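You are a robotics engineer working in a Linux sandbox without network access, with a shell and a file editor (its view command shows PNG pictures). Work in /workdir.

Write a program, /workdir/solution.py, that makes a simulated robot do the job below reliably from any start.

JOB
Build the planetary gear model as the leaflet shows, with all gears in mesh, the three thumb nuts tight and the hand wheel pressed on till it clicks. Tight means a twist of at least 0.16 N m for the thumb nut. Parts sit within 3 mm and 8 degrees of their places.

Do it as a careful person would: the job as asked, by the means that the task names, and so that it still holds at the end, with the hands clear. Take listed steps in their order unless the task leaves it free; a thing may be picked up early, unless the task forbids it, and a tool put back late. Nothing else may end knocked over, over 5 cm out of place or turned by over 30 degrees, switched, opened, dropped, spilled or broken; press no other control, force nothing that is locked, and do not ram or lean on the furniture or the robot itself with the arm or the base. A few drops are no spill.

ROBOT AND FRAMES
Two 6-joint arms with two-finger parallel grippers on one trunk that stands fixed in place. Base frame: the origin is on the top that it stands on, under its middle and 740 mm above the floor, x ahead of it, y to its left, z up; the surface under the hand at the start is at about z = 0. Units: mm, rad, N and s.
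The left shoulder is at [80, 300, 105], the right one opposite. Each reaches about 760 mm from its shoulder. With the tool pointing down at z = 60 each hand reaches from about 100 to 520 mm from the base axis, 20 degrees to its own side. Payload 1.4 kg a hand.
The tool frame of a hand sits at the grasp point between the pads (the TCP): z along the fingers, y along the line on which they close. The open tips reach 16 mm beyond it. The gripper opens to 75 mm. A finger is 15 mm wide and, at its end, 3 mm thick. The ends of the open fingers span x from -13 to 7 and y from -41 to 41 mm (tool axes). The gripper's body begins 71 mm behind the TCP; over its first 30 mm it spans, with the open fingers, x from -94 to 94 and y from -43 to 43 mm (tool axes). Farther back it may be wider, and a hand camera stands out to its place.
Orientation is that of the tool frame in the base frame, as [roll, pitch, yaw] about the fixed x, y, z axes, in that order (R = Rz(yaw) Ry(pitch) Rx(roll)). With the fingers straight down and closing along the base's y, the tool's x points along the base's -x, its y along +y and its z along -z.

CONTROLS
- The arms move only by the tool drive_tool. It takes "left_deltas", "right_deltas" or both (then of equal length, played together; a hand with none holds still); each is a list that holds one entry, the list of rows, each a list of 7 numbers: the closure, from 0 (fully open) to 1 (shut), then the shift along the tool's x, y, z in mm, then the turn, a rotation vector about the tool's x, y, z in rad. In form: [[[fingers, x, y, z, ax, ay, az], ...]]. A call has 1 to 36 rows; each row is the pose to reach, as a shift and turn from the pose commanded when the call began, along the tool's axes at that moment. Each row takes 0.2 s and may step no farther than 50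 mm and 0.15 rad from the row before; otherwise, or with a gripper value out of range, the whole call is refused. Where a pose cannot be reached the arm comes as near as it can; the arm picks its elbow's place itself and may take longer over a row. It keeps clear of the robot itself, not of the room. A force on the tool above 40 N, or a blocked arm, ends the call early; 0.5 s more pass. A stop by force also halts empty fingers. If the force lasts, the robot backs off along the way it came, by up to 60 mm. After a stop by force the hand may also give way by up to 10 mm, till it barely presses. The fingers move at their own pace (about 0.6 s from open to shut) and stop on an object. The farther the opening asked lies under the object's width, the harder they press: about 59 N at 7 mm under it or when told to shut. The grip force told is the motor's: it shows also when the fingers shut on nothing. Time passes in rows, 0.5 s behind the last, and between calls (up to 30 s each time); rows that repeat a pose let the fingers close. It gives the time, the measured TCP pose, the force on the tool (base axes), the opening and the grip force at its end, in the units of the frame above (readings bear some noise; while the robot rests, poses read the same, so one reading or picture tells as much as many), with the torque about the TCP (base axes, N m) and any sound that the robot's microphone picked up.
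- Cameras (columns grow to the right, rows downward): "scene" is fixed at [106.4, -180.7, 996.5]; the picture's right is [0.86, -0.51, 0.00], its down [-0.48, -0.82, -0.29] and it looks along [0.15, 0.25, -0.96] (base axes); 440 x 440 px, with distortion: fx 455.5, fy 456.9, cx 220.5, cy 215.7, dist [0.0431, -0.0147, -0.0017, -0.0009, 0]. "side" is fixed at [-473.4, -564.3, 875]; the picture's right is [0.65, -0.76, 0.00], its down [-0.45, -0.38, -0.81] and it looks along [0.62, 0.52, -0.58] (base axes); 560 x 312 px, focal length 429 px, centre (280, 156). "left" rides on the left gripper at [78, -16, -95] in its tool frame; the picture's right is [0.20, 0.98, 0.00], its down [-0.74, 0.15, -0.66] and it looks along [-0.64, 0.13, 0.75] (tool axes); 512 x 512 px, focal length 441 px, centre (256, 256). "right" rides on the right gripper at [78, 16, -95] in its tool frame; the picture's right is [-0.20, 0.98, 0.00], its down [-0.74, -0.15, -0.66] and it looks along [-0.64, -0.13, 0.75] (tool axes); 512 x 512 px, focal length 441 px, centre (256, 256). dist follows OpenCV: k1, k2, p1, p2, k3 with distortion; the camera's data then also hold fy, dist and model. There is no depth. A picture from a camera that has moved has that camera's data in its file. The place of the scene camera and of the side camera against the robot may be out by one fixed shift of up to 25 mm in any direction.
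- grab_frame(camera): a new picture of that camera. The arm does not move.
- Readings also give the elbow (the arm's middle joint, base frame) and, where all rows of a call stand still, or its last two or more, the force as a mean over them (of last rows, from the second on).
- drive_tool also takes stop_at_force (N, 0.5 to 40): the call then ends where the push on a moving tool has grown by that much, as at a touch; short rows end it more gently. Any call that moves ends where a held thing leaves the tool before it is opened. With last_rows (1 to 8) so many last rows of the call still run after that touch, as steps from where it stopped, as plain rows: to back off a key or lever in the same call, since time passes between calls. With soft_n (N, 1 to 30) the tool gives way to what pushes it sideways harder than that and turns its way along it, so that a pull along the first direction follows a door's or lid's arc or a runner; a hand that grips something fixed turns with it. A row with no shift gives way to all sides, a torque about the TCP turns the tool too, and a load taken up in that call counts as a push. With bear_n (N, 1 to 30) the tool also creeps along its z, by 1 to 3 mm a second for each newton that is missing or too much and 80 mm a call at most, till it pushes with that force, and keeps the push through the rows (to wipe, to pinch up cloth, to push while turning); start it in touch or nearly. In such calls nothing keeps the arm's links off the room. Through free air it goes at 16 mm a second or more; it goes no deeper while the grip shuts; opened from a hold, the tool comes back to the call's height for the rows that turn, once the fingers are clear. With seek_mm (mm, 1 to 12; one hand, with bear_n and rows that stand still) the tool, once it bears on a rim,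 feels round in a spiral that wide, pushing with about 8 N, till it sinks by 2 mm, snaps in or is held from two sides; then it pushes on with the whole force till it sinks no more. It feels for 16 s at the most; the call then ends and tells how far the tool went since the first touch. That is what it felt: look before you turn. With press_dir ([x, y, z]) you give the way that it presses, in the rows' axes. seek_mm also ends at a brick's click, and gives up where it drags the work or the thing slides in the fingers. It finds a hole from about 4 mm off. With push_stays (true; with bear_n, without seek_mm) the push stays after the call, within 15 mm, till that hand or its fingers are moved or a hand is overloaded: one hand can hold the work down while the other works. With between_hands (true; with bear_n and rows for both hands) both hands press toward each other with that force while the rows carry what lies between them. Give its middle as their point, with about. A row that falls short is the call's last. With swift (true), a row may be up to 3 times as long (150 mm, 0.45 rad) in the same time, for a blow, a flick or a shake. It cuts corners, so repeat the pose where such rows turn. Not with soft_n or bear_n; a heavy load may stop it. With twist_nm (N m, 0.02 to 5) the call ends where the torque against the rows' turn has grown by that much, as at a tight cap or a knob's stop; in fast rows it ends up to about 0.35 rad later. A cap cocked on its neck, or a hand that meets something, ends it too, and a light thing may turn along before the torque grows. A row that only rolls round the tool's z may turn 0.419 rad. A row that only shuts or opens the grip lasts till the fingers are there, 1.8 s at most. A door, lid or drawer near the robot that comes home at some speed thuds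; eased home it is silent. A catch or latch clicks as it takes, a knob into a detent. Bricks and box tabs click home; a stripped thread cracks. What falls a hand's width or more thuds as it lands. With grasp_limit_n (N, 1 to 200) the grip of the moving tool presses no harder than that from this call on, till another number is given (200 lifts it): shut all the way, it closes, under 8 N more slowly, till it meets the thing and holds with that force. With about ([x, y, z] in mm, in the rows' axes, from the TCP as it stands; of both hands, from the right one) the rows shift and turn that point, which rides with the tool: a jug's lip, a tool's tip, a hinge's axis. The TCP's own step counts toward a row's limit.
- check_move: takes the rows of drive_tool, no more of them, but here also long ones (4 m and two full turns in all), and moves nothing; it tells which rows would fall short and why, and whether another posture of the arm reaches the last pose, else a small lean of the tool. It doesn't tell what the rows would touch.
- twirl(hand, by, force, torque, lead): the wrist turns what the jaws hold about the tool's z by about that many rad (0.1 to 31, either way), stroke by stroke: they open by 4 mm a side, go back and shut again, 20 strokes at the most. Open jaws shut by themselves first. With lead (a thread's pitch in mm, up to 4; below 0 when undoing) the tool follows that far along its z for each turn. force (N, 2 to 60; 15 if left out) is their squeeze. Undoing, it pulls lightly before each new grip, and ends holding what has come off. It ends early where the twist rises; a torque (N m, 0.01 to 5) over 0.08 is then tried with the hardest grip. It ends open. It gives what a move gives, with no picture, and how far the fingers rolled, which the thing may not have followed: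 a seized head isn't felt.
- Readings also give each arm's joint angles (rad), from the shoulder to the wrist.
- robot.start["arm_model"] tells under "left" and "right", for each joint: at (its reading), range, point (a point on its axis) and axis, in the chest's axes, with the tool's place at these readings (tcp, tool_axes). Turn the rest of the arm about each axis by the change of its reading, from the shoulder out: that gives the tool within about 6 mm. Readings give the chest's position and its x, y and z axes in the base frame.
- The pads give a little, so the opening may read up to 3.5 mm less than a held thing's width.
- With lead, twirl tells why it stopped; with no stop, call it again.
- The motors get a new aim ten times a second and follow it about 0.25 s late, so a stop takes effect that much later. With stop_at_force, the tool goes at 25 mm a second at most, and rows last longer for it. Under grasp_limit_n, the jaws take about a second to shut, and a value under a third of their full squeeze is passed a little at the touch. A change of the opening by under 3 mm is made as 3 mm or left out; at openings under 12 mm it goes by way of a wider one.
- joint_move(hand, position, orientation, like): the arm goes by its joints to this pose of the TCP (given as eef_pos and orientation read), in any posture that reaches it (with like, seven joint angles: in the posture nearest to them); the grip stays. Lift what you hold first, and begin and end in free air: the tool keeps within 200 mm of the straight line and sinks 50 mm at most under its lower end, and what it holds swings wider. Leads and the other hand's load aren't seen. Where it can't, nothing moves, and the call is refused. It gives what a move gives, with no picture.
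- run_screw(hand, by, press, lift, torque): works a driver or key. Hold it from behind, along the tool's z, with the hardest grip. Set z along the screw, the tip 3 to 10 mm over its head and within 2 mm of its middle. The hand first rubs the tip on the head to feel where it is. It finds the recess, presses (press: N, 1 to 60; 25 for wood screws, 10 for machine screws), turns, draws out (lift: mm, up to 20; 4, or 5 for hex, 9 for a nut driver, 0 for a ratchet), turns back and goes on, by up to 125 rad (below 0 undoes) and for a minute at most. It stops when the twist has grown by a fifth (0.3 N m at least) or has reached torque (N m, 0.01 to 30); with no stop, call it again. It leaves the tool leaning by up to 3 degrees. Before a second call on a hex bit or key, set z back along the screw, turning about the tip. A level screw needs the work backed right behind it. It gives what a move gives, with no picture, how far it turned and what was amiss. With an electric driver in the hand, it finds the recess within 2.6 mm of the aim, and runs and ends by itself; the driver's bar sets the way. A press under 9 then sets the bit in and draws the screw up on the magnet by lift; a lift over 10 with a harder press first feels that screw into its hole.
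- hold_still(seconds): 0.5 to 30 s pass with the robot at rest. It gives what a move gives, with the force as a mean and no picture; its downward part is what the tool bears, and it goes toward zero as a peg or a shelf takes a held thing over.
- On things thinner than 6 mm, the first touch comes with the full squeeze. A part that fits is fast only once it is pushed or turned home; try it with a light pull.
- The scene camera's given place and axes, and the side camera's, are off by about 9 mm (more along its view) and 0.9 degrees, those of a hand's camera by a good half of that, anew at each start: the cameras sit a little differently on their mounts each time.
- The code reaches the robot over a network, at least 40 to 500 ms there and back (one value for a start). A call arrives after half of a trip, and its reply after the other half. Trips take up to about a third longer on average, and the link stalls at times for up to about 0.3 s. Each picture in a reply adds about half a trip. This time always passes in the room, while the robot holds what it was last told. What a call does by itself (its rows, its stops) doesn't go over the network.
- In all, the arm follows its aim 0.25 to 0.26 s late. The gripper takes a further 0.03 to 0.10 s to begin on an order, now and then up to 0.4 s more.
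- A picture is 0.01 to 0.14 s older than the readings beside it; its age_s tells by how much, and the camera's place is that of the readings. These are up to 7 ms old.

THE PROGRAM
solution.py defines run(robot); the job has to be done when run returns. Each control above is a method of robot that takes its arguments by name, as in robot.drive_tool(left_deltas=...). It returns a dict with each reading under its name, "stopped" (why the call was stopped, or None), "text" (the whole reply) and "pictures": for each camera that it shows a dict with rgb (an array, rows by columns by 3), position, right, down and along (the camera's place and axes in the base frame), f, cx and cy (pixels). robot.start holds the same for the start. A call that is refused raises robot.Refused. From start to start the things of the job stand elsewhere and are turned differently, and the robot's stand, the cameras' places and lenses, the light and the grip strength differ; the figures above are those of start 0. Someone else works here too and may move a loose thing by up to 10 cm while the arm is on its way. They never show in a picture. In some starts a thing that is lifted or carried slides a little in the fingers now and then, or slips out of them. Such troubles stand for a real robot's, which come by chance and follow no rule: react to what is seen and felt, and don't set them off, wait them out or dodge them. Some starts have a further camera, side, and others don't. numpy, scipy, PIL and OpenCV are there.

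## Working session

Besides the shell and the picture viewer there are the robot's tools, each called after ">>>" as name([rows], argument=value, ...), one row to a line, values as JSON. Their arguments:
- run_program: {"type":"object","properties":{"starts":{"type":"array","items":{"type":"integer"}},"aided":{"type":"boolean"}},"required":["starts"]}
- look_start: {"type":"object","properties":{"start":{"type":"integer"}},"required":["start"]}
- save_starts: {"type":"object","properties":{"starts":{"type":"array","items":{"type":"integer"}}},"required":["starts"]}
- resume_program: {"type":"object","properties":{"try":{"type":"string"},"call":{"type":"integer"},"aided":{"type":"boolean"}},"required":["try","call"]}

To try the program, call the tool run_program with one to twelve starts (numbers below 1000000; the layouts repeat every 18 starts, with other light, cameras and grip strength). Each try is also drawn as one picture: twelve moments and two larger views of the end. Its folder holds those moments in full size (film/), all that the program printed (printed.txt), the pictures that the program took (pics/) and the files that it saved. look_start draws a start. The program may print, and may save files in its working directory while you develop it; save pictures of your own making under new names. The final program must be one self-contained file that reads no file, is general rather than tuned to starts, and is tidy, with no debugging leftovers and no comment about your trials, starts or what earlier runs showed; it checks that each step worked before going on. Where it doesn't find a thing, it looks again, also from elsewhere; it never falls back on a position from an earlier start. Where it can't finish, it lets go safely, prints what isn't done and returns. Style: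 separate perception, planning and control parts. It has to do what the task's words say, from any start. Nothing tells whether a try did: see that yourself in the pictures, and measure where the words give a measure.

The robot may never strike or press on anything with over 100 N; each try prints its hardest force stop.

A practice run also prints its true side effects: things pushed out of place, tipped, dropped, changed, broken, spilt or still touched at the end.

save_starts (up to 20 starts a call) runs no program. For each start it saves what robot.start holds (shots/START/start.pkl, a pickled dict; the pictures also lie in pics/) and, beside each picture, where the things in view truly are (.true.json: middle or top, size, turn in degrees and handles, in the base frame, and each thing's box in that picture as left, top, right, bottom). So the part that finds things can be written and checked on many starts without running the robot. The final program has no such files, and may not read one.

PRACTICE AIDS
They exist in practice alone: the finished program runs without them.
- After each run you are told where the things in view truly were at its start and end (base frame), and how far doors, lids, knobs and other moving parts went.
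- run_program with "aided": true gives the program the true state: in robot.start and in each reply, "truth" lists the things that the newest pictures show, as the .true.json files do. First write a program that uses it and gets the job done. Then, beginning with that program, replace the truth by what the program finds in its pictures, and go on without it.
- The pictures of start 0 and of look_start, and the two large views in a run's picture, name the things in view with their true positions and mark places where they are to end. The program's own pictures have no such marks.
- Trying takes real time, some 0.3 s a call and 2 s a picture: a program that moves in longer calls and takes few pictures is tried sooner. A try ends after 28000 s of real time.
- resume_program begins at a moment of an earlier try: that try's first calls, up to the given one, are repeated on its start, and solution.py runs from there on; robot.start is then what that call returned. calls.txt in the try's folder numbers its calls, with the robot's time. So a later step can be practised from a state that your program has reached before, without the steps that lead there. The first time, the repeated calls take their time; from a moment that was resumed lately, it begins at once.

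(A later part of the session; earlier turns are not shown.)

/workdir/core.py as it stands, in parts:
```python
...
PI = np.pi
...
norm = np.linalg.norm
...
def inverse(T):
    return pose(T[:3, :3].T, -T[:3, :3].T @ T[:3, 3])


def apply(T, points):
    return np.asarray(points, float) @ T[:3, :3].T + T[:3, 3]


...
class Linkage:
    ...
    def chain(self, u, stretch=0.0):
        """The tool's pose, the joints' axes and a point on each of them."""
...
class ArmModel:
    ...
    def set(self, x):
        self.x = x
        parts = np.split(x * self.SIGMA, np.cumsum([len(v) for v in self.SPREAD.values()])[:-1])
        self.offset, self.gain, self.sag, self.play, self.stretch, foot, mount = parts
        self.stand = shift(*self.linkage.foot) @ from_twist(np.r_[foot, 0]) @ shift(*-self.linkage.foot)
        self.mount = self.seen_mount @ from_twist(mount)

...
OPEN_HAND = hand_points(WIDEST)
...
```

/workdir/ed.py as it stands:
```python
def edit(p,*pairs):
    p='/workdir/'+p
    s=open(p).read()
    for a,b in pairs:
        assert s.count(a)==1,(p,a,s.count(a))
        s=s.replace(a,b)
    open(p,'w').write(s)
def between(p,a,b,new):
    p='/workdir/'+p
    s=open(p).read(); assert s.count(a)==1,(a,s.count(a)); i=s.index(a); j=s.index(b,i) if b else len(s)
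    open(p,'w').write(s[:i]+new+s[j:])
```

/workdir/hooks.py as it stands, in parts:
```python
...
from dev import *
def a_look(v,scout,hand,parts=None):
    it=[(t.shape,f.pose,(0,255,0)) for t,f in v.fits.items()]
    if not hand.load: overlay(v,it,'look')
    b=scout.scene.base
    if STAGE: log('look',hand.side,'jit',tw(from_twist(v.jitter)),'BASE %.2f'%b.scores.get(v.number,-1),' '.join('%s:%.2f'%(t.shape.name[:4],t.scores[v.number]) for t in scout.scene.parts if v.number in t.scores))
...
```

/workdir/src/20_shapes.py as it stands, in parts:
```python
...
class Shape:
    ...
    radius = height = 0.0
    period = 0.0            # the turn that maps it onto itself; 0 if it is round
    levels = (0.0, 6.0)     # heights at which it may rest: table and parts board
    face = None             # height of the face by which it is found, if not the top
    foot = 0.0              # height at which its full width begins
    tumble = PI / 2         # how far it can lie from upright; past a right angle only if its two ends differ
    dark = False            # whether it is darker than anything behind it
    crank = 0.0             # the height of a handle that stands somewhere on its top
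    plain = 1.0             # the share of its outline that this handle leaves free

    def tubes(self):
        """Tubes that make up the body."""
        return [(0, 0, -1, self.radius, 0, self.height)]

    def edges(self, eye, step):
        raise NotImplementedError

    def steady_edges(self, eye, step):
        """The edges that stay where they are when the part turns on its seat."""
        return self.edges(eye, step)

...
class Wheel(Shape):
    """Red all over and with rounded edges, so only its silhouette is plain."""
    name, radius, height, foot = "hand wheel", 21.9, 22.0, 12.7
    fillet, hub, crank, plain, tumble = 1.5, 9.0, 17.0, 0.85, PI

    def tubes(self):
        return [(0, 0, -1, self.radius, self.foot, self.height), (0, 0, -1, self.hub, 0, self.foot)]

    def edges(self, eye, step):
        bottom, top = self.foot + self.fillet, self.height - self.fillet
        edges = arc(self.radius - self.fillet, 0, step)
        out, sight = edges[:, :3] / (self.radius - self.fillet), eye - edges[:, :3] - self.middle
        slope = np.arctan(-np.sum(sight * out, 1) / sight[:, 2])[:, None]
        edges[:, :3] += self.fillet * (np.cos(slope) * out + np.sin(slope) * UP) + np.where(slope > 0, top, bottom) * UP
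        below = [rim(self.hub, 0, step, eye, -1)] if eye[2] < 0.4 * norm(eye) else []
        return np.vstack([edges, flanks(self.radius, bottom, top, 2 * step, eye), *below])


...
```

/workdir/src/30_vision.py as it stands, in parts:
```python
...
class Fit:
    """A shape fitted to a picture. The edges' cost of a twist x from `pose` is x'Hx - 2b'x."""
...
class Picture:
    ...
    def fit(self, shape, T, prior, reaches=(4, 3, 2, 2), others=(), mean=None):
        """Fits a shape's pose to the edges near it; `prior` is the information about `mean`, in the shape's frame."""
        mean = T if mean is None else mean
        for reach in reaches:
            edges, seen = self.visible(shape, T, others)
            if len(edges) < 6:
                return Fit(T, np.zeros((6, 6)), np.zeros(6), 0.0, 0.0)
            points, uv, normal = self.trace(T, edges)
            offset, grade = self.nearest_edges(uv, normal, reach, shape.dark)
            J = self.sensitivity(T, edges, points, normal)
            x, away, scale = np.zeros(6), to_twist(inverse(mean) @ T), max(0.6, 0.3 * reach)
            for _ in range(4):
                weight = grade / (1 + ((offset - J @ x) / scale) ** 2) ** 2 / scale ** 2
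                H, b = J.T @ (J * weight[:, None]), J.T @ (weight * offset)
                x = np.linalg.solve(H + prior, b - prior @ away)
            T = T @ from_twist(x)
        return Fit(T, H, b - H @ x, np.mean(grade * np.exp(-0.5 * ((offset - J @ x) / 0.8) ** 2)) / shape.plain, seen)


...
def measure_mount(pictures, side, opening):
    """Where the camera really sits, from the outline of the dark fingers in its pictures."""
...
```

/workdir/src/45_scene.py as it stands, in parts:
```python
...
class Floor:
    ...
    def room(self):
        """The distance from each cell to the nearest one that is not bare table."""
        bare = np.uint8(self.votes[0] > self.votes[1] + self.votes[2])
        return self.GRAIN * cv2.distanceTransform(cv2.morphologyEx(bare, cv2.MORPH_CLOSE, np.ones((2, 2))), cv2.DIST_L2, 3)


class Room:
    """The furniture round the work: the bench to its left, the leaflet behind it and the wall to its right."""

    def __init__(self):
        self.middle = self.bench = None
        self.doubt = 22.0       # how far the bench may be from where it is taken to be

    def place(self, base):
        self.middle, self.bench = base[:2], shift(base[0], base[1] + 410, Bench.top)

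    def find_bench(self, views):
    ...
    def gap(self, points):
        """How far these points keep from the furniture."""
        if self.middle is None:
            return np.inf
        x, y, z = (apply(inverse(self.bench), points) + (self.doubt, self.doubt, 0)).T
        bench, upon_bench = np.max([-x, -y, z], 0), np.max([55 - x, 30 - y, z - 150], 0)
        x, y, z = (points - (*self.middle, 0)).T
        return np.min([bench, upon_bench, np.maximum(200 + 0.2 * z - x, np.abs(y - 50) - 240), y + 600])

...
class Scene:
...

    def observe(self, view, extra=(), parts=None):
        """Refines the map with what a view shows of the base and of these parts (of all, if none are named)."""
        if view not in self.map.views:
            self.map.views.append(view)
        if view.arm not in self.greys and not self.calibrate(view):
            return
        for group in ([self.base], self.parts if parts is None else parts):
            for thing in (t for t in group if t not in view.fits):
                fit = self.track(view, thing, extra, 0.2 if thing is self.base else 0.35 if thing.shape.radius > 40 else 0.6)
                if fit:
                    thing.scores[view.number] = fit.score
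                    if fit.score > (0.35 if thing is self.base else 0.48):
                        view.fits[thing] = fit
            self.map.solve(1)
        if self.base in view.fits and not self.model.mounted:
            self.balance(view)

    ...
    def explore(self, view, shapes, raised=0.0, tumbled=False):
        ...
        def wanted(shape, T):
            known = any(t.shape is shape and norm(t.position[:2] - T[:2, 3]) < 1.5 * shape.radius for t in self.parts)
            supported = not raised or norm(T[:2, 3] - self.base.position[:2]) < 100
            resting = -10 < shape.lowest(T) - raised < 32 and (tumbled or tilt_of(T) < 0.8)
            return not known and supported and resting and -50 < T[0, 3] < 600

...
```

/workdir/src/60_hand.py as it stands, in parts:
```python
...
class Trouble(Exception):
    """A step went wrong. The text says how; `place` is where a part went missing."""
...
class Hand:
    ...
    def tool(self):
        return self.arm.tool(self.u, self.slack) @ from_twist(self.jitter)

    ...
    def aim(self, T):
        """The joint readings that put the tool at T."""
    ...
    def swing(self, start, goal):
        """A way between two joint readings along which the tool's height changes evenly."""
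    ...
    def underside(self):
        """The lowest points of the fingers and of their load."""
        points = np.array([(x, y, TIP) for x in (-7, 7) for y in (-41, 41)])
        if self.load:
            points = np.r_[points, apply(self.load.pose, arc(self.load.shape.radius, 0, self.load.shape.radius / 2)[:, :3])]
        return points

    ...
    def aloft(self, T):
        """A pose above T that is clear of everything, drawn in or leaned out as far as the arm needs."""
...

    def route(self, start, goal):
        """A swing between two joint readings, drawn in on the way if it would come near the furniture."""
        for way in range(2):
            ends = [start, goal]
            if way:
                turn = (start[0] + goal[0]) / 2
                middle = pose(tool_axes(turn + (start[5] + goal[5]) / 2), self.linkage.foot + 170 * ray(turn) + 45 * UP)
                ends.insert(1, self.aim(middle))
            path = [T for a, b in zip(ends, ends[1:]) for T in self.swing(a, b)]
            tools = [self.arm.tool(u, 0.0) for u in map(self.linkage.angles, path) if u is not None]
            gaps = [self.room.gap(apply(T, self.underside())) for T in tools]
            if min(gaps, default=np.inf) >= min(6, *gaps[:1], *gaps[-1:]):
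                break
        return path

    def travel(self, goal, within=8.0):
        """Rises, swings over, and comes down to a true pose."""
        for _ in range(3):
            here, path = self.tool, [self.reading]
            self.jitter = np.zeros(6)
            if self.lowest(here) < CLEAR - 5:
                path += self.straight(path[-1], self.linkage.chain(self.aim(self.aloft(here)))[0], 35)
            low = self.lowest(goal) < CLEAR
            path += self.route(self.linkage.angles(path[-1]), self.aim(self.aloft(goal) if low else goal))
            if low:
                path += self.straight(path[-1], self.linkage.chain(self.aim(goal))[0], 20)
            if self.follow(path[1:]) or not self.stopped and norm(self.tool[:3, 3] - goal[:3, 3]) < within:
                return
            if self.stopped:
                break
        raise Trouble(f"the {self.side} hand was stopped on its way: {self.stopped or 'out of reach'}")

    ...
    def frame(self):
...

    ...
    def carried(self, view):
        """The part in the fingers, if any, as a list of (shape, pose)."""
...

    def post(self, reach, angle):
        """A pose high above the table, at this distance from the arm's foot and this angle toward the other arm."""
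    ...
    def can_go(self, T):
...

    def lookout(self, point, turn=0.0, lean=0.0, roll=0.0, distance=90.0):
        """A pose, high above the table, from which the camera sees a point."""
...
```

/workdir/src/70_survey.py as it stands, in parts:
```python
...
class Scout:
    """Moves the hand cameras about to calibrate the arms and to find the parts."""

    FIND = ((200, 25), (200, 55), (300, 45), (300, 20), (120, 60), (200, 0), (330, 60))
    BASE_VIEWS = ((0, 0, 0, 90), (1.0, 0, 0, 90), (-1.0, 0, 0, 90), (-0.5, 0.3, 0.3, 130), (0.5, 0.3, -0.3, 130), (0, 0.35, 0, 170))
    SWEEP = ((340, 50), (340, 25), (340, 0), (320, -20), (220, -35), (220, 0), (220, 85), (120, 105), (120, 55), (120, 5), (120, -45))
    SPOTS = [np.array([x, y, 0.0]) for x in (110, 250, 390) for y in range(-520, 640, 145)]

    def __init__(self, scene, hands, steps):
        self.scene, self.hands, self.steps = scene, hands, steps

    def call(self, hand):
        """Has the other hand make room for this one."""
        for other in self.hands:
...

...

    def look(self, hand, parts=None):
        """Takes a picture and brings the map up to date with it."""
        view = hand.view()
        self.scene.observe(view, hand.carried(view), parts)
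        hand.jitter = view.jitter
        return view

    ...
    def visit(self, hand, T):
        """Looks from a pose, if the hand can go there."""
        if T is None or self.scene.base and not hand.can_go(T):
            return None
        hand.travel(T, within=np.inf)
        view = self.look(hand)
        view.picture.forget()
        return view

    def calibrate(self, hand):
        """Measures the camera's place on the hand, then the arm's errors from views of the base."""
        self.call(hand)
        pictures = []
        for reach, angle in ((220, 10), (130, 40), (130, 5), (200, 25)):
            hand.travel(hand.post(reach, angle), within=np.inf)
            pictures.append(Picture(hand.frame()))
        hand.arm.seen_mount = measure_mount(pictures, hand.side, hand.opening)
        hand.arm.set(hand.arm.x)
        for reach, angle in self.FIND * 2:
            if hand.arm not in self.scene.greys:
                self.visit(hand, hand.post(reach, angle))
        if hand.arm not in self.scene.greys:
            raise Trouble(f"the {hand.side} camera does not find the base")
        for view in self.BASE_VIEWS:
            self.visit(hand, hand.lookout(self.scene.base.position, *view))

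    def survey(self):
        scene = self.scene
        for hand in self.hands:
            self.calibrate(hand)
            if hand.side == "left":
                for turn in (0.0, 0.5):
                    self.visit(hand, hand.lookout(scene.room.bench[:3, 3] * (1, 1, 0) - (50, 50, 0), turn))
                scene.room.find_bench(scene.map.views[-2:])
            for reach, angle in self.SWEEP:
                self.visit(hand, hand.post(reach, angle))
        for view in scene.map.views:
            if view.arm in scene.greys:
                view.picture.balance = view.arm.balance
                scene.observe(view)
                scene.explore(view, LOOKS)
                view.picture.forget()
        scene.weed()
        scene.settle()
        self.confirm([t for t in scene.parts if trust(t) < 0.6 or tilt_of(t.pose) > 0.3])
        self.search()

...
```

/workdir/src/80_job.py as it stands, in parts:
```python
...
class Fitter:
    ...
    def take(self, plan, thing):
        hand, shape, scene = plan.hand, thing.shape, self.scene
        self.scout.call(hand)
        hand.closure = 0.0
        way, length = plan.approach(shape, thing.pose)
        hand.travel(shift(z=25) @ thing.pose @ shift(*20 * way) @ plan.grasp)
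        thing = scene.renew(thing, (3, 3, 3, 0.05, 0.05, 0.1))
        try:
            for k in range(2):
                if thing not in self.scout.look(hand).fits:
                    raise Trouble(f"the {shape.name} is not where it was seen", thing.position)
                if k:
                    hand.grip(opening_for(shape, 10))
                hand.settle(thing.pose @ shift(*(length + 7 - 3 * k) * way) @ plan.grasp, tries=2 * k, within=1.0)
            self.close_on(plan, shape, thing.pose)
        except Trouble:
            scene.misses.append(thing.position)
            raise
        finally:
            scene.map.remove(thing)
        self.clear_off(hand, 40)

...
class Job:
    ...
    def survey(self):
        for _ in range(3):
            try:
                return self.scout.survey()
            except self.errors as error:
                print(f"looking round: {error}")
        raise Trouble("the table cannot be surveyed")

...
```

View /workdir/view/a.png

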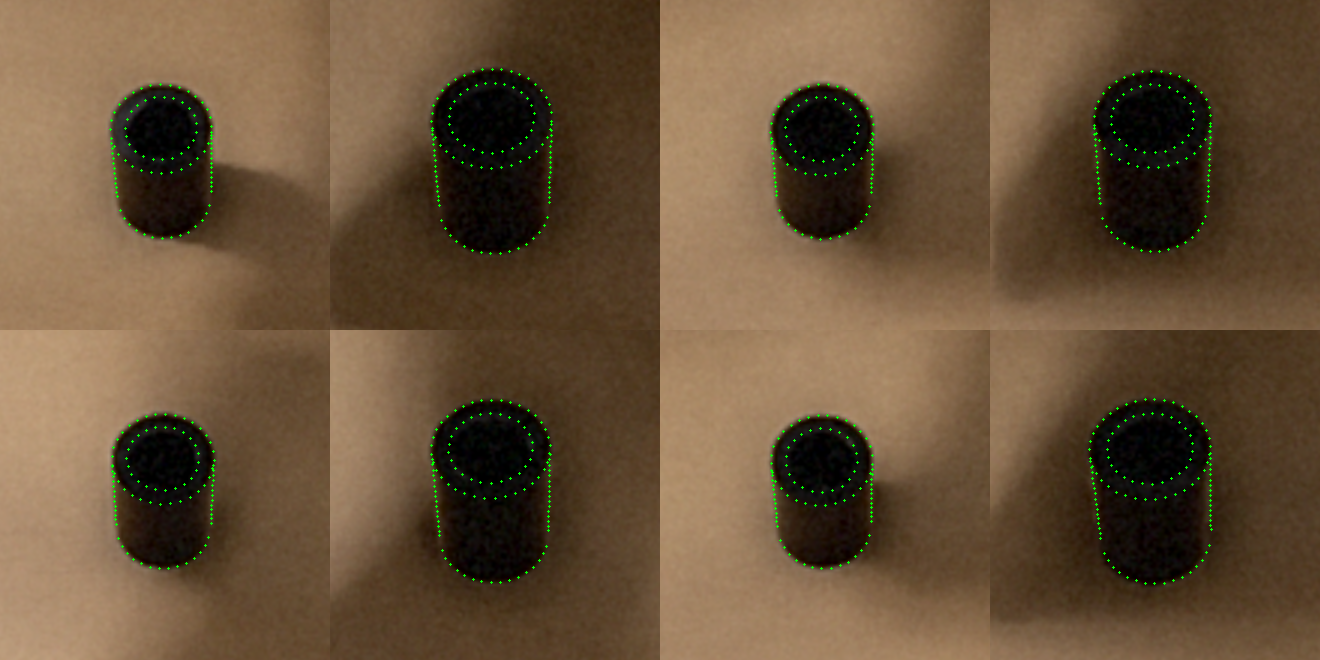

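```bash
cd /workdir; cp -r src old/src_1020; cat > /tmp/e.py <<'E'
import sys; sys.path.insert(0,'/workdir')
from ed import *
edit('src/20_shapes.py',
("    plain = 1.0             # the share of its outline that this handle leaves free\n",""),
('''    def steady_edges(self, eye, step):
        """The edges that stay''','''    def plainness(self, eye):
        """How well its outline shows from this side, against that of other shapes."""
        return 1.0

    def steady_edges(self, eye, step):
        """The edges that stay'''),
('''    def edges(self, eye, step):
        if eye[2] > self.height + 0.3 * norm(eye):
            return super()''','''    def from_above(self, eye):
        return eye[2] > self.height + 0.3 * norm(eye)

    def plainness(self, eye):
        return 1.0 if self.from_above(eye) else 0.88

    def edges(self, eye, step):
        if self.from_above(eye):
            return super()'''),
('''    def edges(self, eye, step):
        if eye[2] > self.face + 0.45 * norm(eye):
''','''    def from_above(self, eye):
        return eye[2] > self.face + 0.45 * norm(eye)

    def plainness(self, eye):
        return 1.0 if self.from_above(eye) else 0.8

    def edges(self, eye, step):
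        if self.from_above(eye):
'''),
("    fillet, hub, crank, plain, tumble = 1.5, 9.0, 17.0, 0.85, PI\n",'''    fillet, hub, crank, tumble = 1.5, 9.0, 17.0, PI

    def plainness(self, eye):
        return 0.85
'''))
edit('src/30_vision.py',
("        return Fit(T, H, b - H @ x, np.mean(grade * np.exp(-0.5 * ((offset - J @ x) / 0.8) ** 2)) / shape.plain, seen)",
"""        score = np.mean(grade * np.exp(-0.5 * ((offset - J @ x) / 0.8) ** 2))
        return Fit(T, H, b - H @ x, score / shape.plainness(inverse(T)[:3, 3]), seen)"""))
edit('src/45_scene.py',
('''    """The furniture round the work: the bench to its left, the leaflet behind it and the wall to its right."""
''','''    """What stands round the work: the bench to its left, the leaflet behind it, the wall to its right, the robot's mast."""
    MAST = 55.0             # how near to its axis a hand may come
'''),
('''        """How far these points keep from the furniture."""
        if self.middle is None:
            return np.inf
''','''        """How far these points keep from all this."""
        mast = norm(points[:, :2], axis=1) - self.MAST
        if self.middle is None:
            return mast.min()
'''),
("np.min([bench, upon_bench, np","np.min([mast, bench, upon_bench, np"),
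('''    def observe(self, view, extra=(), parts=None):
        """Refines the map with what a view shows of the base and of these parts (of all, if none are named)."""
''','''    def observe(self, view, extra=(), parts=None, shaded=None):
        """Refines the map with what a view shows of the base and of these parts (of all, if none are named).

        `shaded` is a part right under the hand, of which fainter edges will do."""
'''),
("(0.35 if thing is self.base else 0.48)","(0.35 if thing in (self.base, shaded) else 0.48)"),
("            return not known and supported and resting and -50 < T[0, 3] < 600",
 "            return not known and supported and resting and -50 < T[0, 3] < 600 and self.room.gap(T[None, :3, 3]) > -self.room.doubt"))
between('src/60_hand.py','    def route(self, start, goal):','    def travel(self','''    def drawn_in(self, u, reach):
        """Joint readings like these, with the tool no farther than this from the arm's foot."""
        if norm(self.linkage.chain(u)[0][:2, 3] - self.linkage.foot[:2]) <= reach:
            return u
        return np.r_[self.aim(self.post(reach, self.inward * np.degrees(u[0])))[:5], u[5]]

    def squeeze(self, path):
        """How much nearer to the furniture a way comes than it should."""
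        points = np.r_[OPEN_HAND, self.underside()]
        clouds = [apply(self.arm.tool(u, 0.0), points) for u in map(self.linkage.angles, path) if u is not None]
        gaps = [self.room.gap(a + (b - a) * s) for a, b in zip(clouds, clouds[1:]) for s in np.linspace(0, 1, 4)] or [0.0]
        return min(12, gaps[0], gaps[-1]) - min(gaps)

    def route(self, start, goal, attempt):
        """A swing between two joint readings, drawn in as far as it takes to pass the furniture, and more on later attempts."""
        routes = []
        for reach in (np.inf, 220, 170, 170 if self.load else 120)[attempt + bool(attempt):]:
            ends = [start, self.drawn_in(start, reach), self.drawn_in(goal, reach), goal]
            path = [T for a, b in zip(ends, ends[1:]) if a is not b for T in self.swing(a, b)]
            routes.append((self.squeeze([self.linkage.chain(start)[0], *path]), path))
            if routes[-1][0] < 1:
                break
        return min(routes, key=lambda route: route[0])[1]

''')
edit('src/60_hand.py',
('''        for _ in range(3):
            here, path = self.tool, [self.reading]''','''        for attempt in range(3):
            here, path = self.tool, [self.reading]'''),
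("self.aim(self.aloft(goal) if low else goal))","self.aim(self.aloft(goal) if low else goal), attempt)"))
edit('src/70_survey.py',
("(120, 60), (200, 0), (330, 60))","(120, 60), (200, 0), (330, 60), (260, 70), (330, 75))"),
("(220, 85)","(220, 72)"),
("        self.scene, self.hands, self.steps = scene, hands, steps\n","        self.scene, self.hands, self.steps = scene, hands, steps\n        self.swept = []         # the hands that have looked over their side of the table\n"),
("    def look(self, hand, parts=None):","    def look(self, hand, parts=None, shaded=None):"),
("hand.carried(view), parts)","hand.carried(view), parts, shaded)"),
("        if T is None or self.scene.base and not hand.can_go(T):","        if T is None or not hand.can_go(T):"))
between('src/70_survey.py','    def calibrate(self, hand):','        for view in scene.map.views:','''    def measure_camera(self, hand):
        """Measures the camera's place on the hand from the fingers, seen against several backgrounds."""
        pictures = []
        for reach, angle in ((220, 10), (130, 40), (130, 5), (200, 25)):
            hand.travel(hand.post(reach, angle), within=np.inf)
            pictures.append(Picture(hand.frame()))
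        hand.arm.seen_mount = measure_mount(pictures, hand.side, hand.opening)
        hand.arm.set(hand.arm.x)

    def calibrate(self, hand):
        """Measures an arm's errors from views of the base. Tells whether it has found the base."""
        scene = self.scene
        self.call(hand)
        if not any(view.arm is hand.arm for view in scene.map.views):
            self.measure_camera(hand)
        places = [hand.lookout(scene.base.position, *view) for view in self.BASE_VIEWS] if scene.base else []
        for T in places + [hand.post(*place) for place in self.FIND]:
            if hand.arm not in scene.greys:
                self.visit(hand, T)
        for view in self.BASE_VIEWS if hand.arm in scene.greys else ():
            self.visit(hand, hand.lookout(scene.base.position, *view))
        return hand.arm in scene.greys

    def sweep(self, hand):
        scene = self.scene
        if hand.side == "left":
            for turn in (0.0, 0.5):
                self.visit(hand, hand.lookout(scene.room.bench[:3, 3] * (1, 1, 0) - (50, 50, 0), turn))
            scene.room.find_bench(scene.map.views[-2:])
        for reach, angle in self.SWEEP:
            self.visit(hand, hand.post(reach, angle))
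        self.swept.append(hand)

    def survey(self):
        scene = self.scene
        for hand in self.hands * 2:
            if hand not in self.swept and self.calibrate(hand):
                self.sweep(hand)
        if len(self.swept) < len(self.hands):
            raise Trouble("a hand's camera does not find the base")
''')
edit('src/80_job.py',("self.scout.look(hand).fits:","self.scout.look(hand, shaded=thing).fits:"))
edit('hooks.py',("def a_look(v,scout,hand,parts=None):","def a_look(v,scout,hand,parts=None,shaded=None):"))
E
python3 /tmp/e.py && python3 build.py && python3 lint.py; grep -n "plain\b" src/*.py; cat src/40*.py | sed -n 1,221p
```

```text
unused globals set()
unknown attrs {'__dict__', 'hold_still', 'drive_tool', 'grab_frame', 'start', 'Refused', 'check_move'}
unused attrs {'y', 'k'}
long lines []
src/20_shapes.py:244:    """Red all over and with rounded edges, so only its silhouette is plain."""
src/30_vision.py:12:    """Twelve maps of how plain an edge is, from 0 to 255; the normal of map k points at k * 15 degrees."""

# ======================================================================
# Perception: one estimate of the arms' true kinematics and of where things lie
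# ======================================================================

class ArmModel:
    """An arm's linkage with the errors that its readings do not show."""

    SPREAD = dict(offset=[0.05] * 6, gain=[0.01] * 6, sag=[1e-6, 0.005, 0.005, 0.015, 0.02, 1e-6], play=[0.002] * 6,
                  stretch=[1.5] * 3, foot=[15, 15, 15, 0.007, 0.007], mount=[0.4, 0.3, 0.4, 0.002, 0.002, 0.002])
    SIGMA = np.concatenate(list(SPREAD.values()))
    MIDDLE = np.array([0.0, -1.0, 1.3, -0.3, 0.0, 0.0])
    PLAY = 0.0015

    def __init__(self, linkage, side, mount):
        self.linkage, self.side, self.seen_mount = linkage, side, mount
        self.balance = np.ones(3)       # gains that make grey things grey in its camera
        self.set(np.zeros(len(self.SIGMA)))

    def set(self, x):
        self.x = x
        parts = np.split(x * self.SIGMA, np.cumsum([len(v) for v in self.SPREAD.values()])[:-1])
        self.offset, self.gain, self.sag, self.play, self.stretch, foot, mount = parts
        self.stand = shift(*self.linkage.foot) @ from_twist(np.r_[foot, 0]) @ shift(*-self.linkage.foot)
        self.mount = self.seen_mount @ from_twist(mount)

    def load(self, u):
        """The torque of the arm's own weight about each joint, roughly, in N m."""
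        T, axes, points = self.linkage.chain(u)
        centres = np.r_[(points[1:4] + points[2:5]) / 2, [0.7 * points[5] + 0.3 * T[:3, 3]]]
        carried = np.array([1.2, 1.0, 0.5, 1.0]) * (np.array([1, 2, 3, 5]) >= np.arange(6)[:, None])
        lever = carried @ centres - carried.sum(1)[:, None] * points
        return np.sum(np.cross(lever, -0.00981 * UP) * axes, 1)

    def joint_error(self, u, slack, load):
        return self.offset + self.gain * (u - self.MIDDLE) + self.sag * load + self.play * slack

    def tool(self, u, slack):
        """The tool's true pose at these joint readings; `slack` (-1 to 1) tells which way each joint last moved."""
        return self.stand @ self.linkage.chain(u + self.joint_error(u, slack, self.load(u)), self.stretch)[0]

    def readings(self, T, slack=0.0):
        """The joint readings at which the tool is truly at T, or None."""
        true = u = self.linkage.angles(inverse(self.stand) @ T, self.stretch)
        if true is None:
            return None
        for _ in range(2):
            u = true - self.joint_error(u, slack, self.load(u))
        return u

    def camera(self, u, slack, load):
        """The camera's pose, and how the errors move it (as twists in the world's frame)."""
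        T, axes, points = self.linkage.chain(u + self.joint_error(u, slack, load), self.stretch)
        C = self.stand @ T @ self.mount
        joints = np.c_[np.cross(points, axes), axes].T
        links = np.diff(points[1:5], axis=0)
        arm = np.c_[joints, joints * (u - self.MIDDLE), joints * load, joints * slack,
                    np.c_[links / norm(links, axis=1)[:, None], np.zeros((3, 3))].T]
        J = np.c_[adjoint(self.stand) @ arm, adjoint(shift(*self.linkage.foot))[:, :5], adjoint(C)]
        return C, J * self.SIGMA


@dataclass(eq=False)
class Thing:
    shape: Shape
    pose: np.ndarray
    level: float = None     # the height of what it lies flat on, if that is known
    scores: dict = field(default_factory=dict)

    @property
    def position(self):
        return self.pose[:3, 3]


@dataclass(eq=False)
class View:
    """One picture: the arm's state, what was fitted in it, and the error that is the picture's own."""
    arm: ArmModel
    u: np.ndarray
    slack: np.ndarray
    picture: Picture
    fits: dict = field(default_factory=dict)
    jitter: np.ndarray = field(default_factory=lambda: np.zeros(6))
    number: object = field(default_factory=object)

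    @property
    def tool(self):
        return self.arm.tool(self.u, self.slack) @ from_twist(self.jitter)

    @property
    def camera(self):
        return self.tool @ self.arm.mount


class Map:
    """Least-squares estimate over all views. Older views are folded into a Gaussian prior."""

    JITTER = information(0.35, 0.35, 0.35, 0.0018, 0.0018, 0.0018)
    FLOOR = np.diag([0.05, 0.05, 0.05, 0.002, 0.002, 0.002]) ** 2

    def __init__(self, arms):
        self.arms, self.things, self.views = list(arms), [], []
        size = len(self.arms) * len(ArmModel.SIGMA)
        self.H, self.b, self.covariance = np.eye(size), np.zeros(size), np.eye(size)
        self.anchors = {}

    def columns(self, item):
        n = len(ArmModel.SIGMA)
        if isinstance(item, ArmModel):
            return n * self.arms.index(item) + np.arange(n)
        return n * len(self.arms) + 6 * self.things.index(item) + np.arange(6)

    def add(self, shape, T, spread=(30, 30, 30, 0.5, 0.5, 0.5)):
        thing = Thing(shape, T, shape.levels[0] if isinstance(shape, Base) else None)
        self.things.append(thing)
        self.anchors[thing] = T
        self.H, self.b, self.covariance = np.pad(self.H, (0, 6)), np.pad(self.b, (0, 6)), np.pad(self.covariance, (0, 6))
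        self.H[-6:, -6:], self.covariance[-6:, -6:] = information(*spread), np.diag(np.square(spread))
        return thing

    def remove(self, thing):
        """Drops a thing, but keeps what it has told about the arms."""
        if any(thing in view.fits for view in self.views):
            self.fold()
        out = self.columns(thing)
        self.add_rest(thing, self.H, self.b, self.state()[out])
        keep = np.setdiff1d(np.arange(len(self.b)), out)
        gain = self.H[np.ix_(keep, out)] @ np.linalg.inv(self.H[np.ix_(out, out)])
        self.H, self.b = self.H[np.ix_(keep, keep)] - gain @ self.H[np.ix_(out, keep)], self.b[keep] - gain @ self.b[out]
        self.covariance = self.covariance[np.ix_(keep, keep)]
        self.things.remove(thing)
        del self.anchors[thing]

    def state(self):
        return np.concatenate([arm.x for arm in self.arms] + [to_twist(inverse(self.anchors[t]) @ t.pose) for t in self.things])

    def add_rest(self, thing, H, b, at=np.zeros(6)):
        """Adds the belief that a thing lies flat on its level; `at` is the state in which it has its present pose."""
        if thing.level is not None:
            R = thing.pose[:3, :3]
            J = np.zeros((3, 6))
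            J[0, :3], J[1:, 3:] = R[2] / 0.25, -(R @ skew(UP))[:2] / 0.002
            miss = np.r_[(thing.level - thing.position[2]) / 0.25, -R[:2, 2] / 0.002]
            c = self.columns(thing)
            H[np.ix_(c, c)] += J.T @ J
            b[c] += J.T @ (miss + J @ at)

    def choose_levels(self, H, b):
        """Decides from the pictures alone which parts lie flat, and on what."""
        covariance = np.linalg.inv(H)
        step = covariance @ b
        for thing in (t for t in self.things if not isinstance(t.shape, Base)):
            c = self.columns(thing)
            T = thing.pose @ from_twist(step[c])
            doubt = np.sqrt(np.diag(covariance)[c])
            level = min(thing.shape.levels, key=lambda z: abs(z - T[2, 3]))
            flat = doubt[2] < 1.3 and abs(level - T[2, 3]) < 2 and tilt_of(T) < 0.035 + 2 * min(norm(doubt[3:5]), 0.025)
            thing.level = level if flat else None

    def equations(self, view):
        """The normal equations of a view: over its jitter, then its arm and its things."""
        C, arm = view.arm.camera(view.u, view.slack, view.arm.load(view.u))
        moves = np.c_[adjoint(C @ inverse(view.arm.mount)), arm]
        C = view.camera
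        n = moves.shape[1]
        H, b = np.zeros((n + 6 * len(view.fits),) * 2), np.zeros(n + 6 * len(view.fits))
        for k, (thing, fit) in enumerate(view.fits.items()):
            soften = np.linalg.inv(np.eye(6) + fit.H @ self.FLOOR)
            Hk, bk = soften @ fit.H, soften @ fit.b
            error = to_twist(inverse(fit.pose) @ inverse(C) @ thing.pose)
            weight = 1 / np.sqrt(1 + error @ Hk @ error / 30)
            J = np.c_[-adjoint(inverse(thing.pose)) @ moves, np.eye(6)]
            c = np.r_[:n, n + 6 * k:n + 6 * k + 6]
            H[np.ix_(c, c)] += weight * J.T @ Hk @ J
            b[c] += weight * J.T @ (bk - Hk @ error)
        weight = 1 / (1 + view.jitter @ self.JITTER @ view.jitter / 50)
        H[:6, :6] += weight * self.JITTER
        b[:6] -= weight * self.JITTER @ view.jitter
        own = np.linalg.solve(H[:6, :6], np.c_[H[:6, 6:], b[:6]])
        columns = np.concatenate([self.columns(item) for item in [view.arm, *view.fits]])
        return columns, H[6:, 6:] - H[6:, :6] @ own[:, :-1], b[6:] - H[6:, :6] @ own[:, -1], own

    def solve(self, rounds=2):
        for _ in range(rounds):
            H, b = self.H.copy(), self.b - self.H @ self.state()
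            parts = [self.equations(view) for view in self.views]
            for c, Hv, bv, _ in parts:
                H[np.ix_(c, c)] += Hv
                b[c] += bv
            for thing in (t for t in self.things if isinstance(t.shape, Base)):
                self.add_rest(thing, H, b)
            self.choose_levels(H, b)
            for thing in (t for t in self.things if not isinstance(t.shape, Base)):
                self.add_rest(thing, H, b)
            step = np.linalg.solve(H, b)
            for arm in self.arms:
                arm.set(arm.x + step[self.columns(arm)])
            for thing in self.things:
                thing.pose = thing.pose @ from_twist(step[self.columns(thing)])
            for view, (c, _, _, own) in zip(self.views, parts):
                view.jitter = view.jitter + own[:, -1] - own[:, :-1] @ step[c]
        self.covariance = np.linalg.inv(H)

    def fold(self):
        """Moves all open views into the prior."""
        self.b = self.b - self.H @ self.state()
        self.anchors = {thing: thing.pose for thing in self.things}
        for c, Hv, bv, _ in map(self.equations, self.views):
            self.H[np.ix_(c, c)] += Hv
            self.b[c] += bv
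        self.b += self.H @ self.state()
        self.views = []

    def doubt(self, view, thing):
        """Covariance of a thing's pose against a view's camera, in the thing's frame."""
        C, arm = view.arm.camera(view.u, view.slack, view.arm.load(view.u))
        back = adjoint(inverse(thing.pose))
        J, K = np.c_[-back @ arm, np.eye(6)], back @ adjoint(C @ inverse(view.arm.mount))
        c = np.r_[self.columns(view.arm), self.columns(thing)]
        return J @ self.covariance[np.ix_(c, c)] @ J.T + K @ np.linalg.inv(self.JITTER) @ K.T
```

```bash
cd /workdir; echo full > mode.txt; cat resume.txt; df -h /workdir | tail -1; du -sh runs
```

```text
/workdir/runs/036_start65/state_141.gz
/dev/vda        252G  5.4G   76G   7% /
3.8G	runs
```

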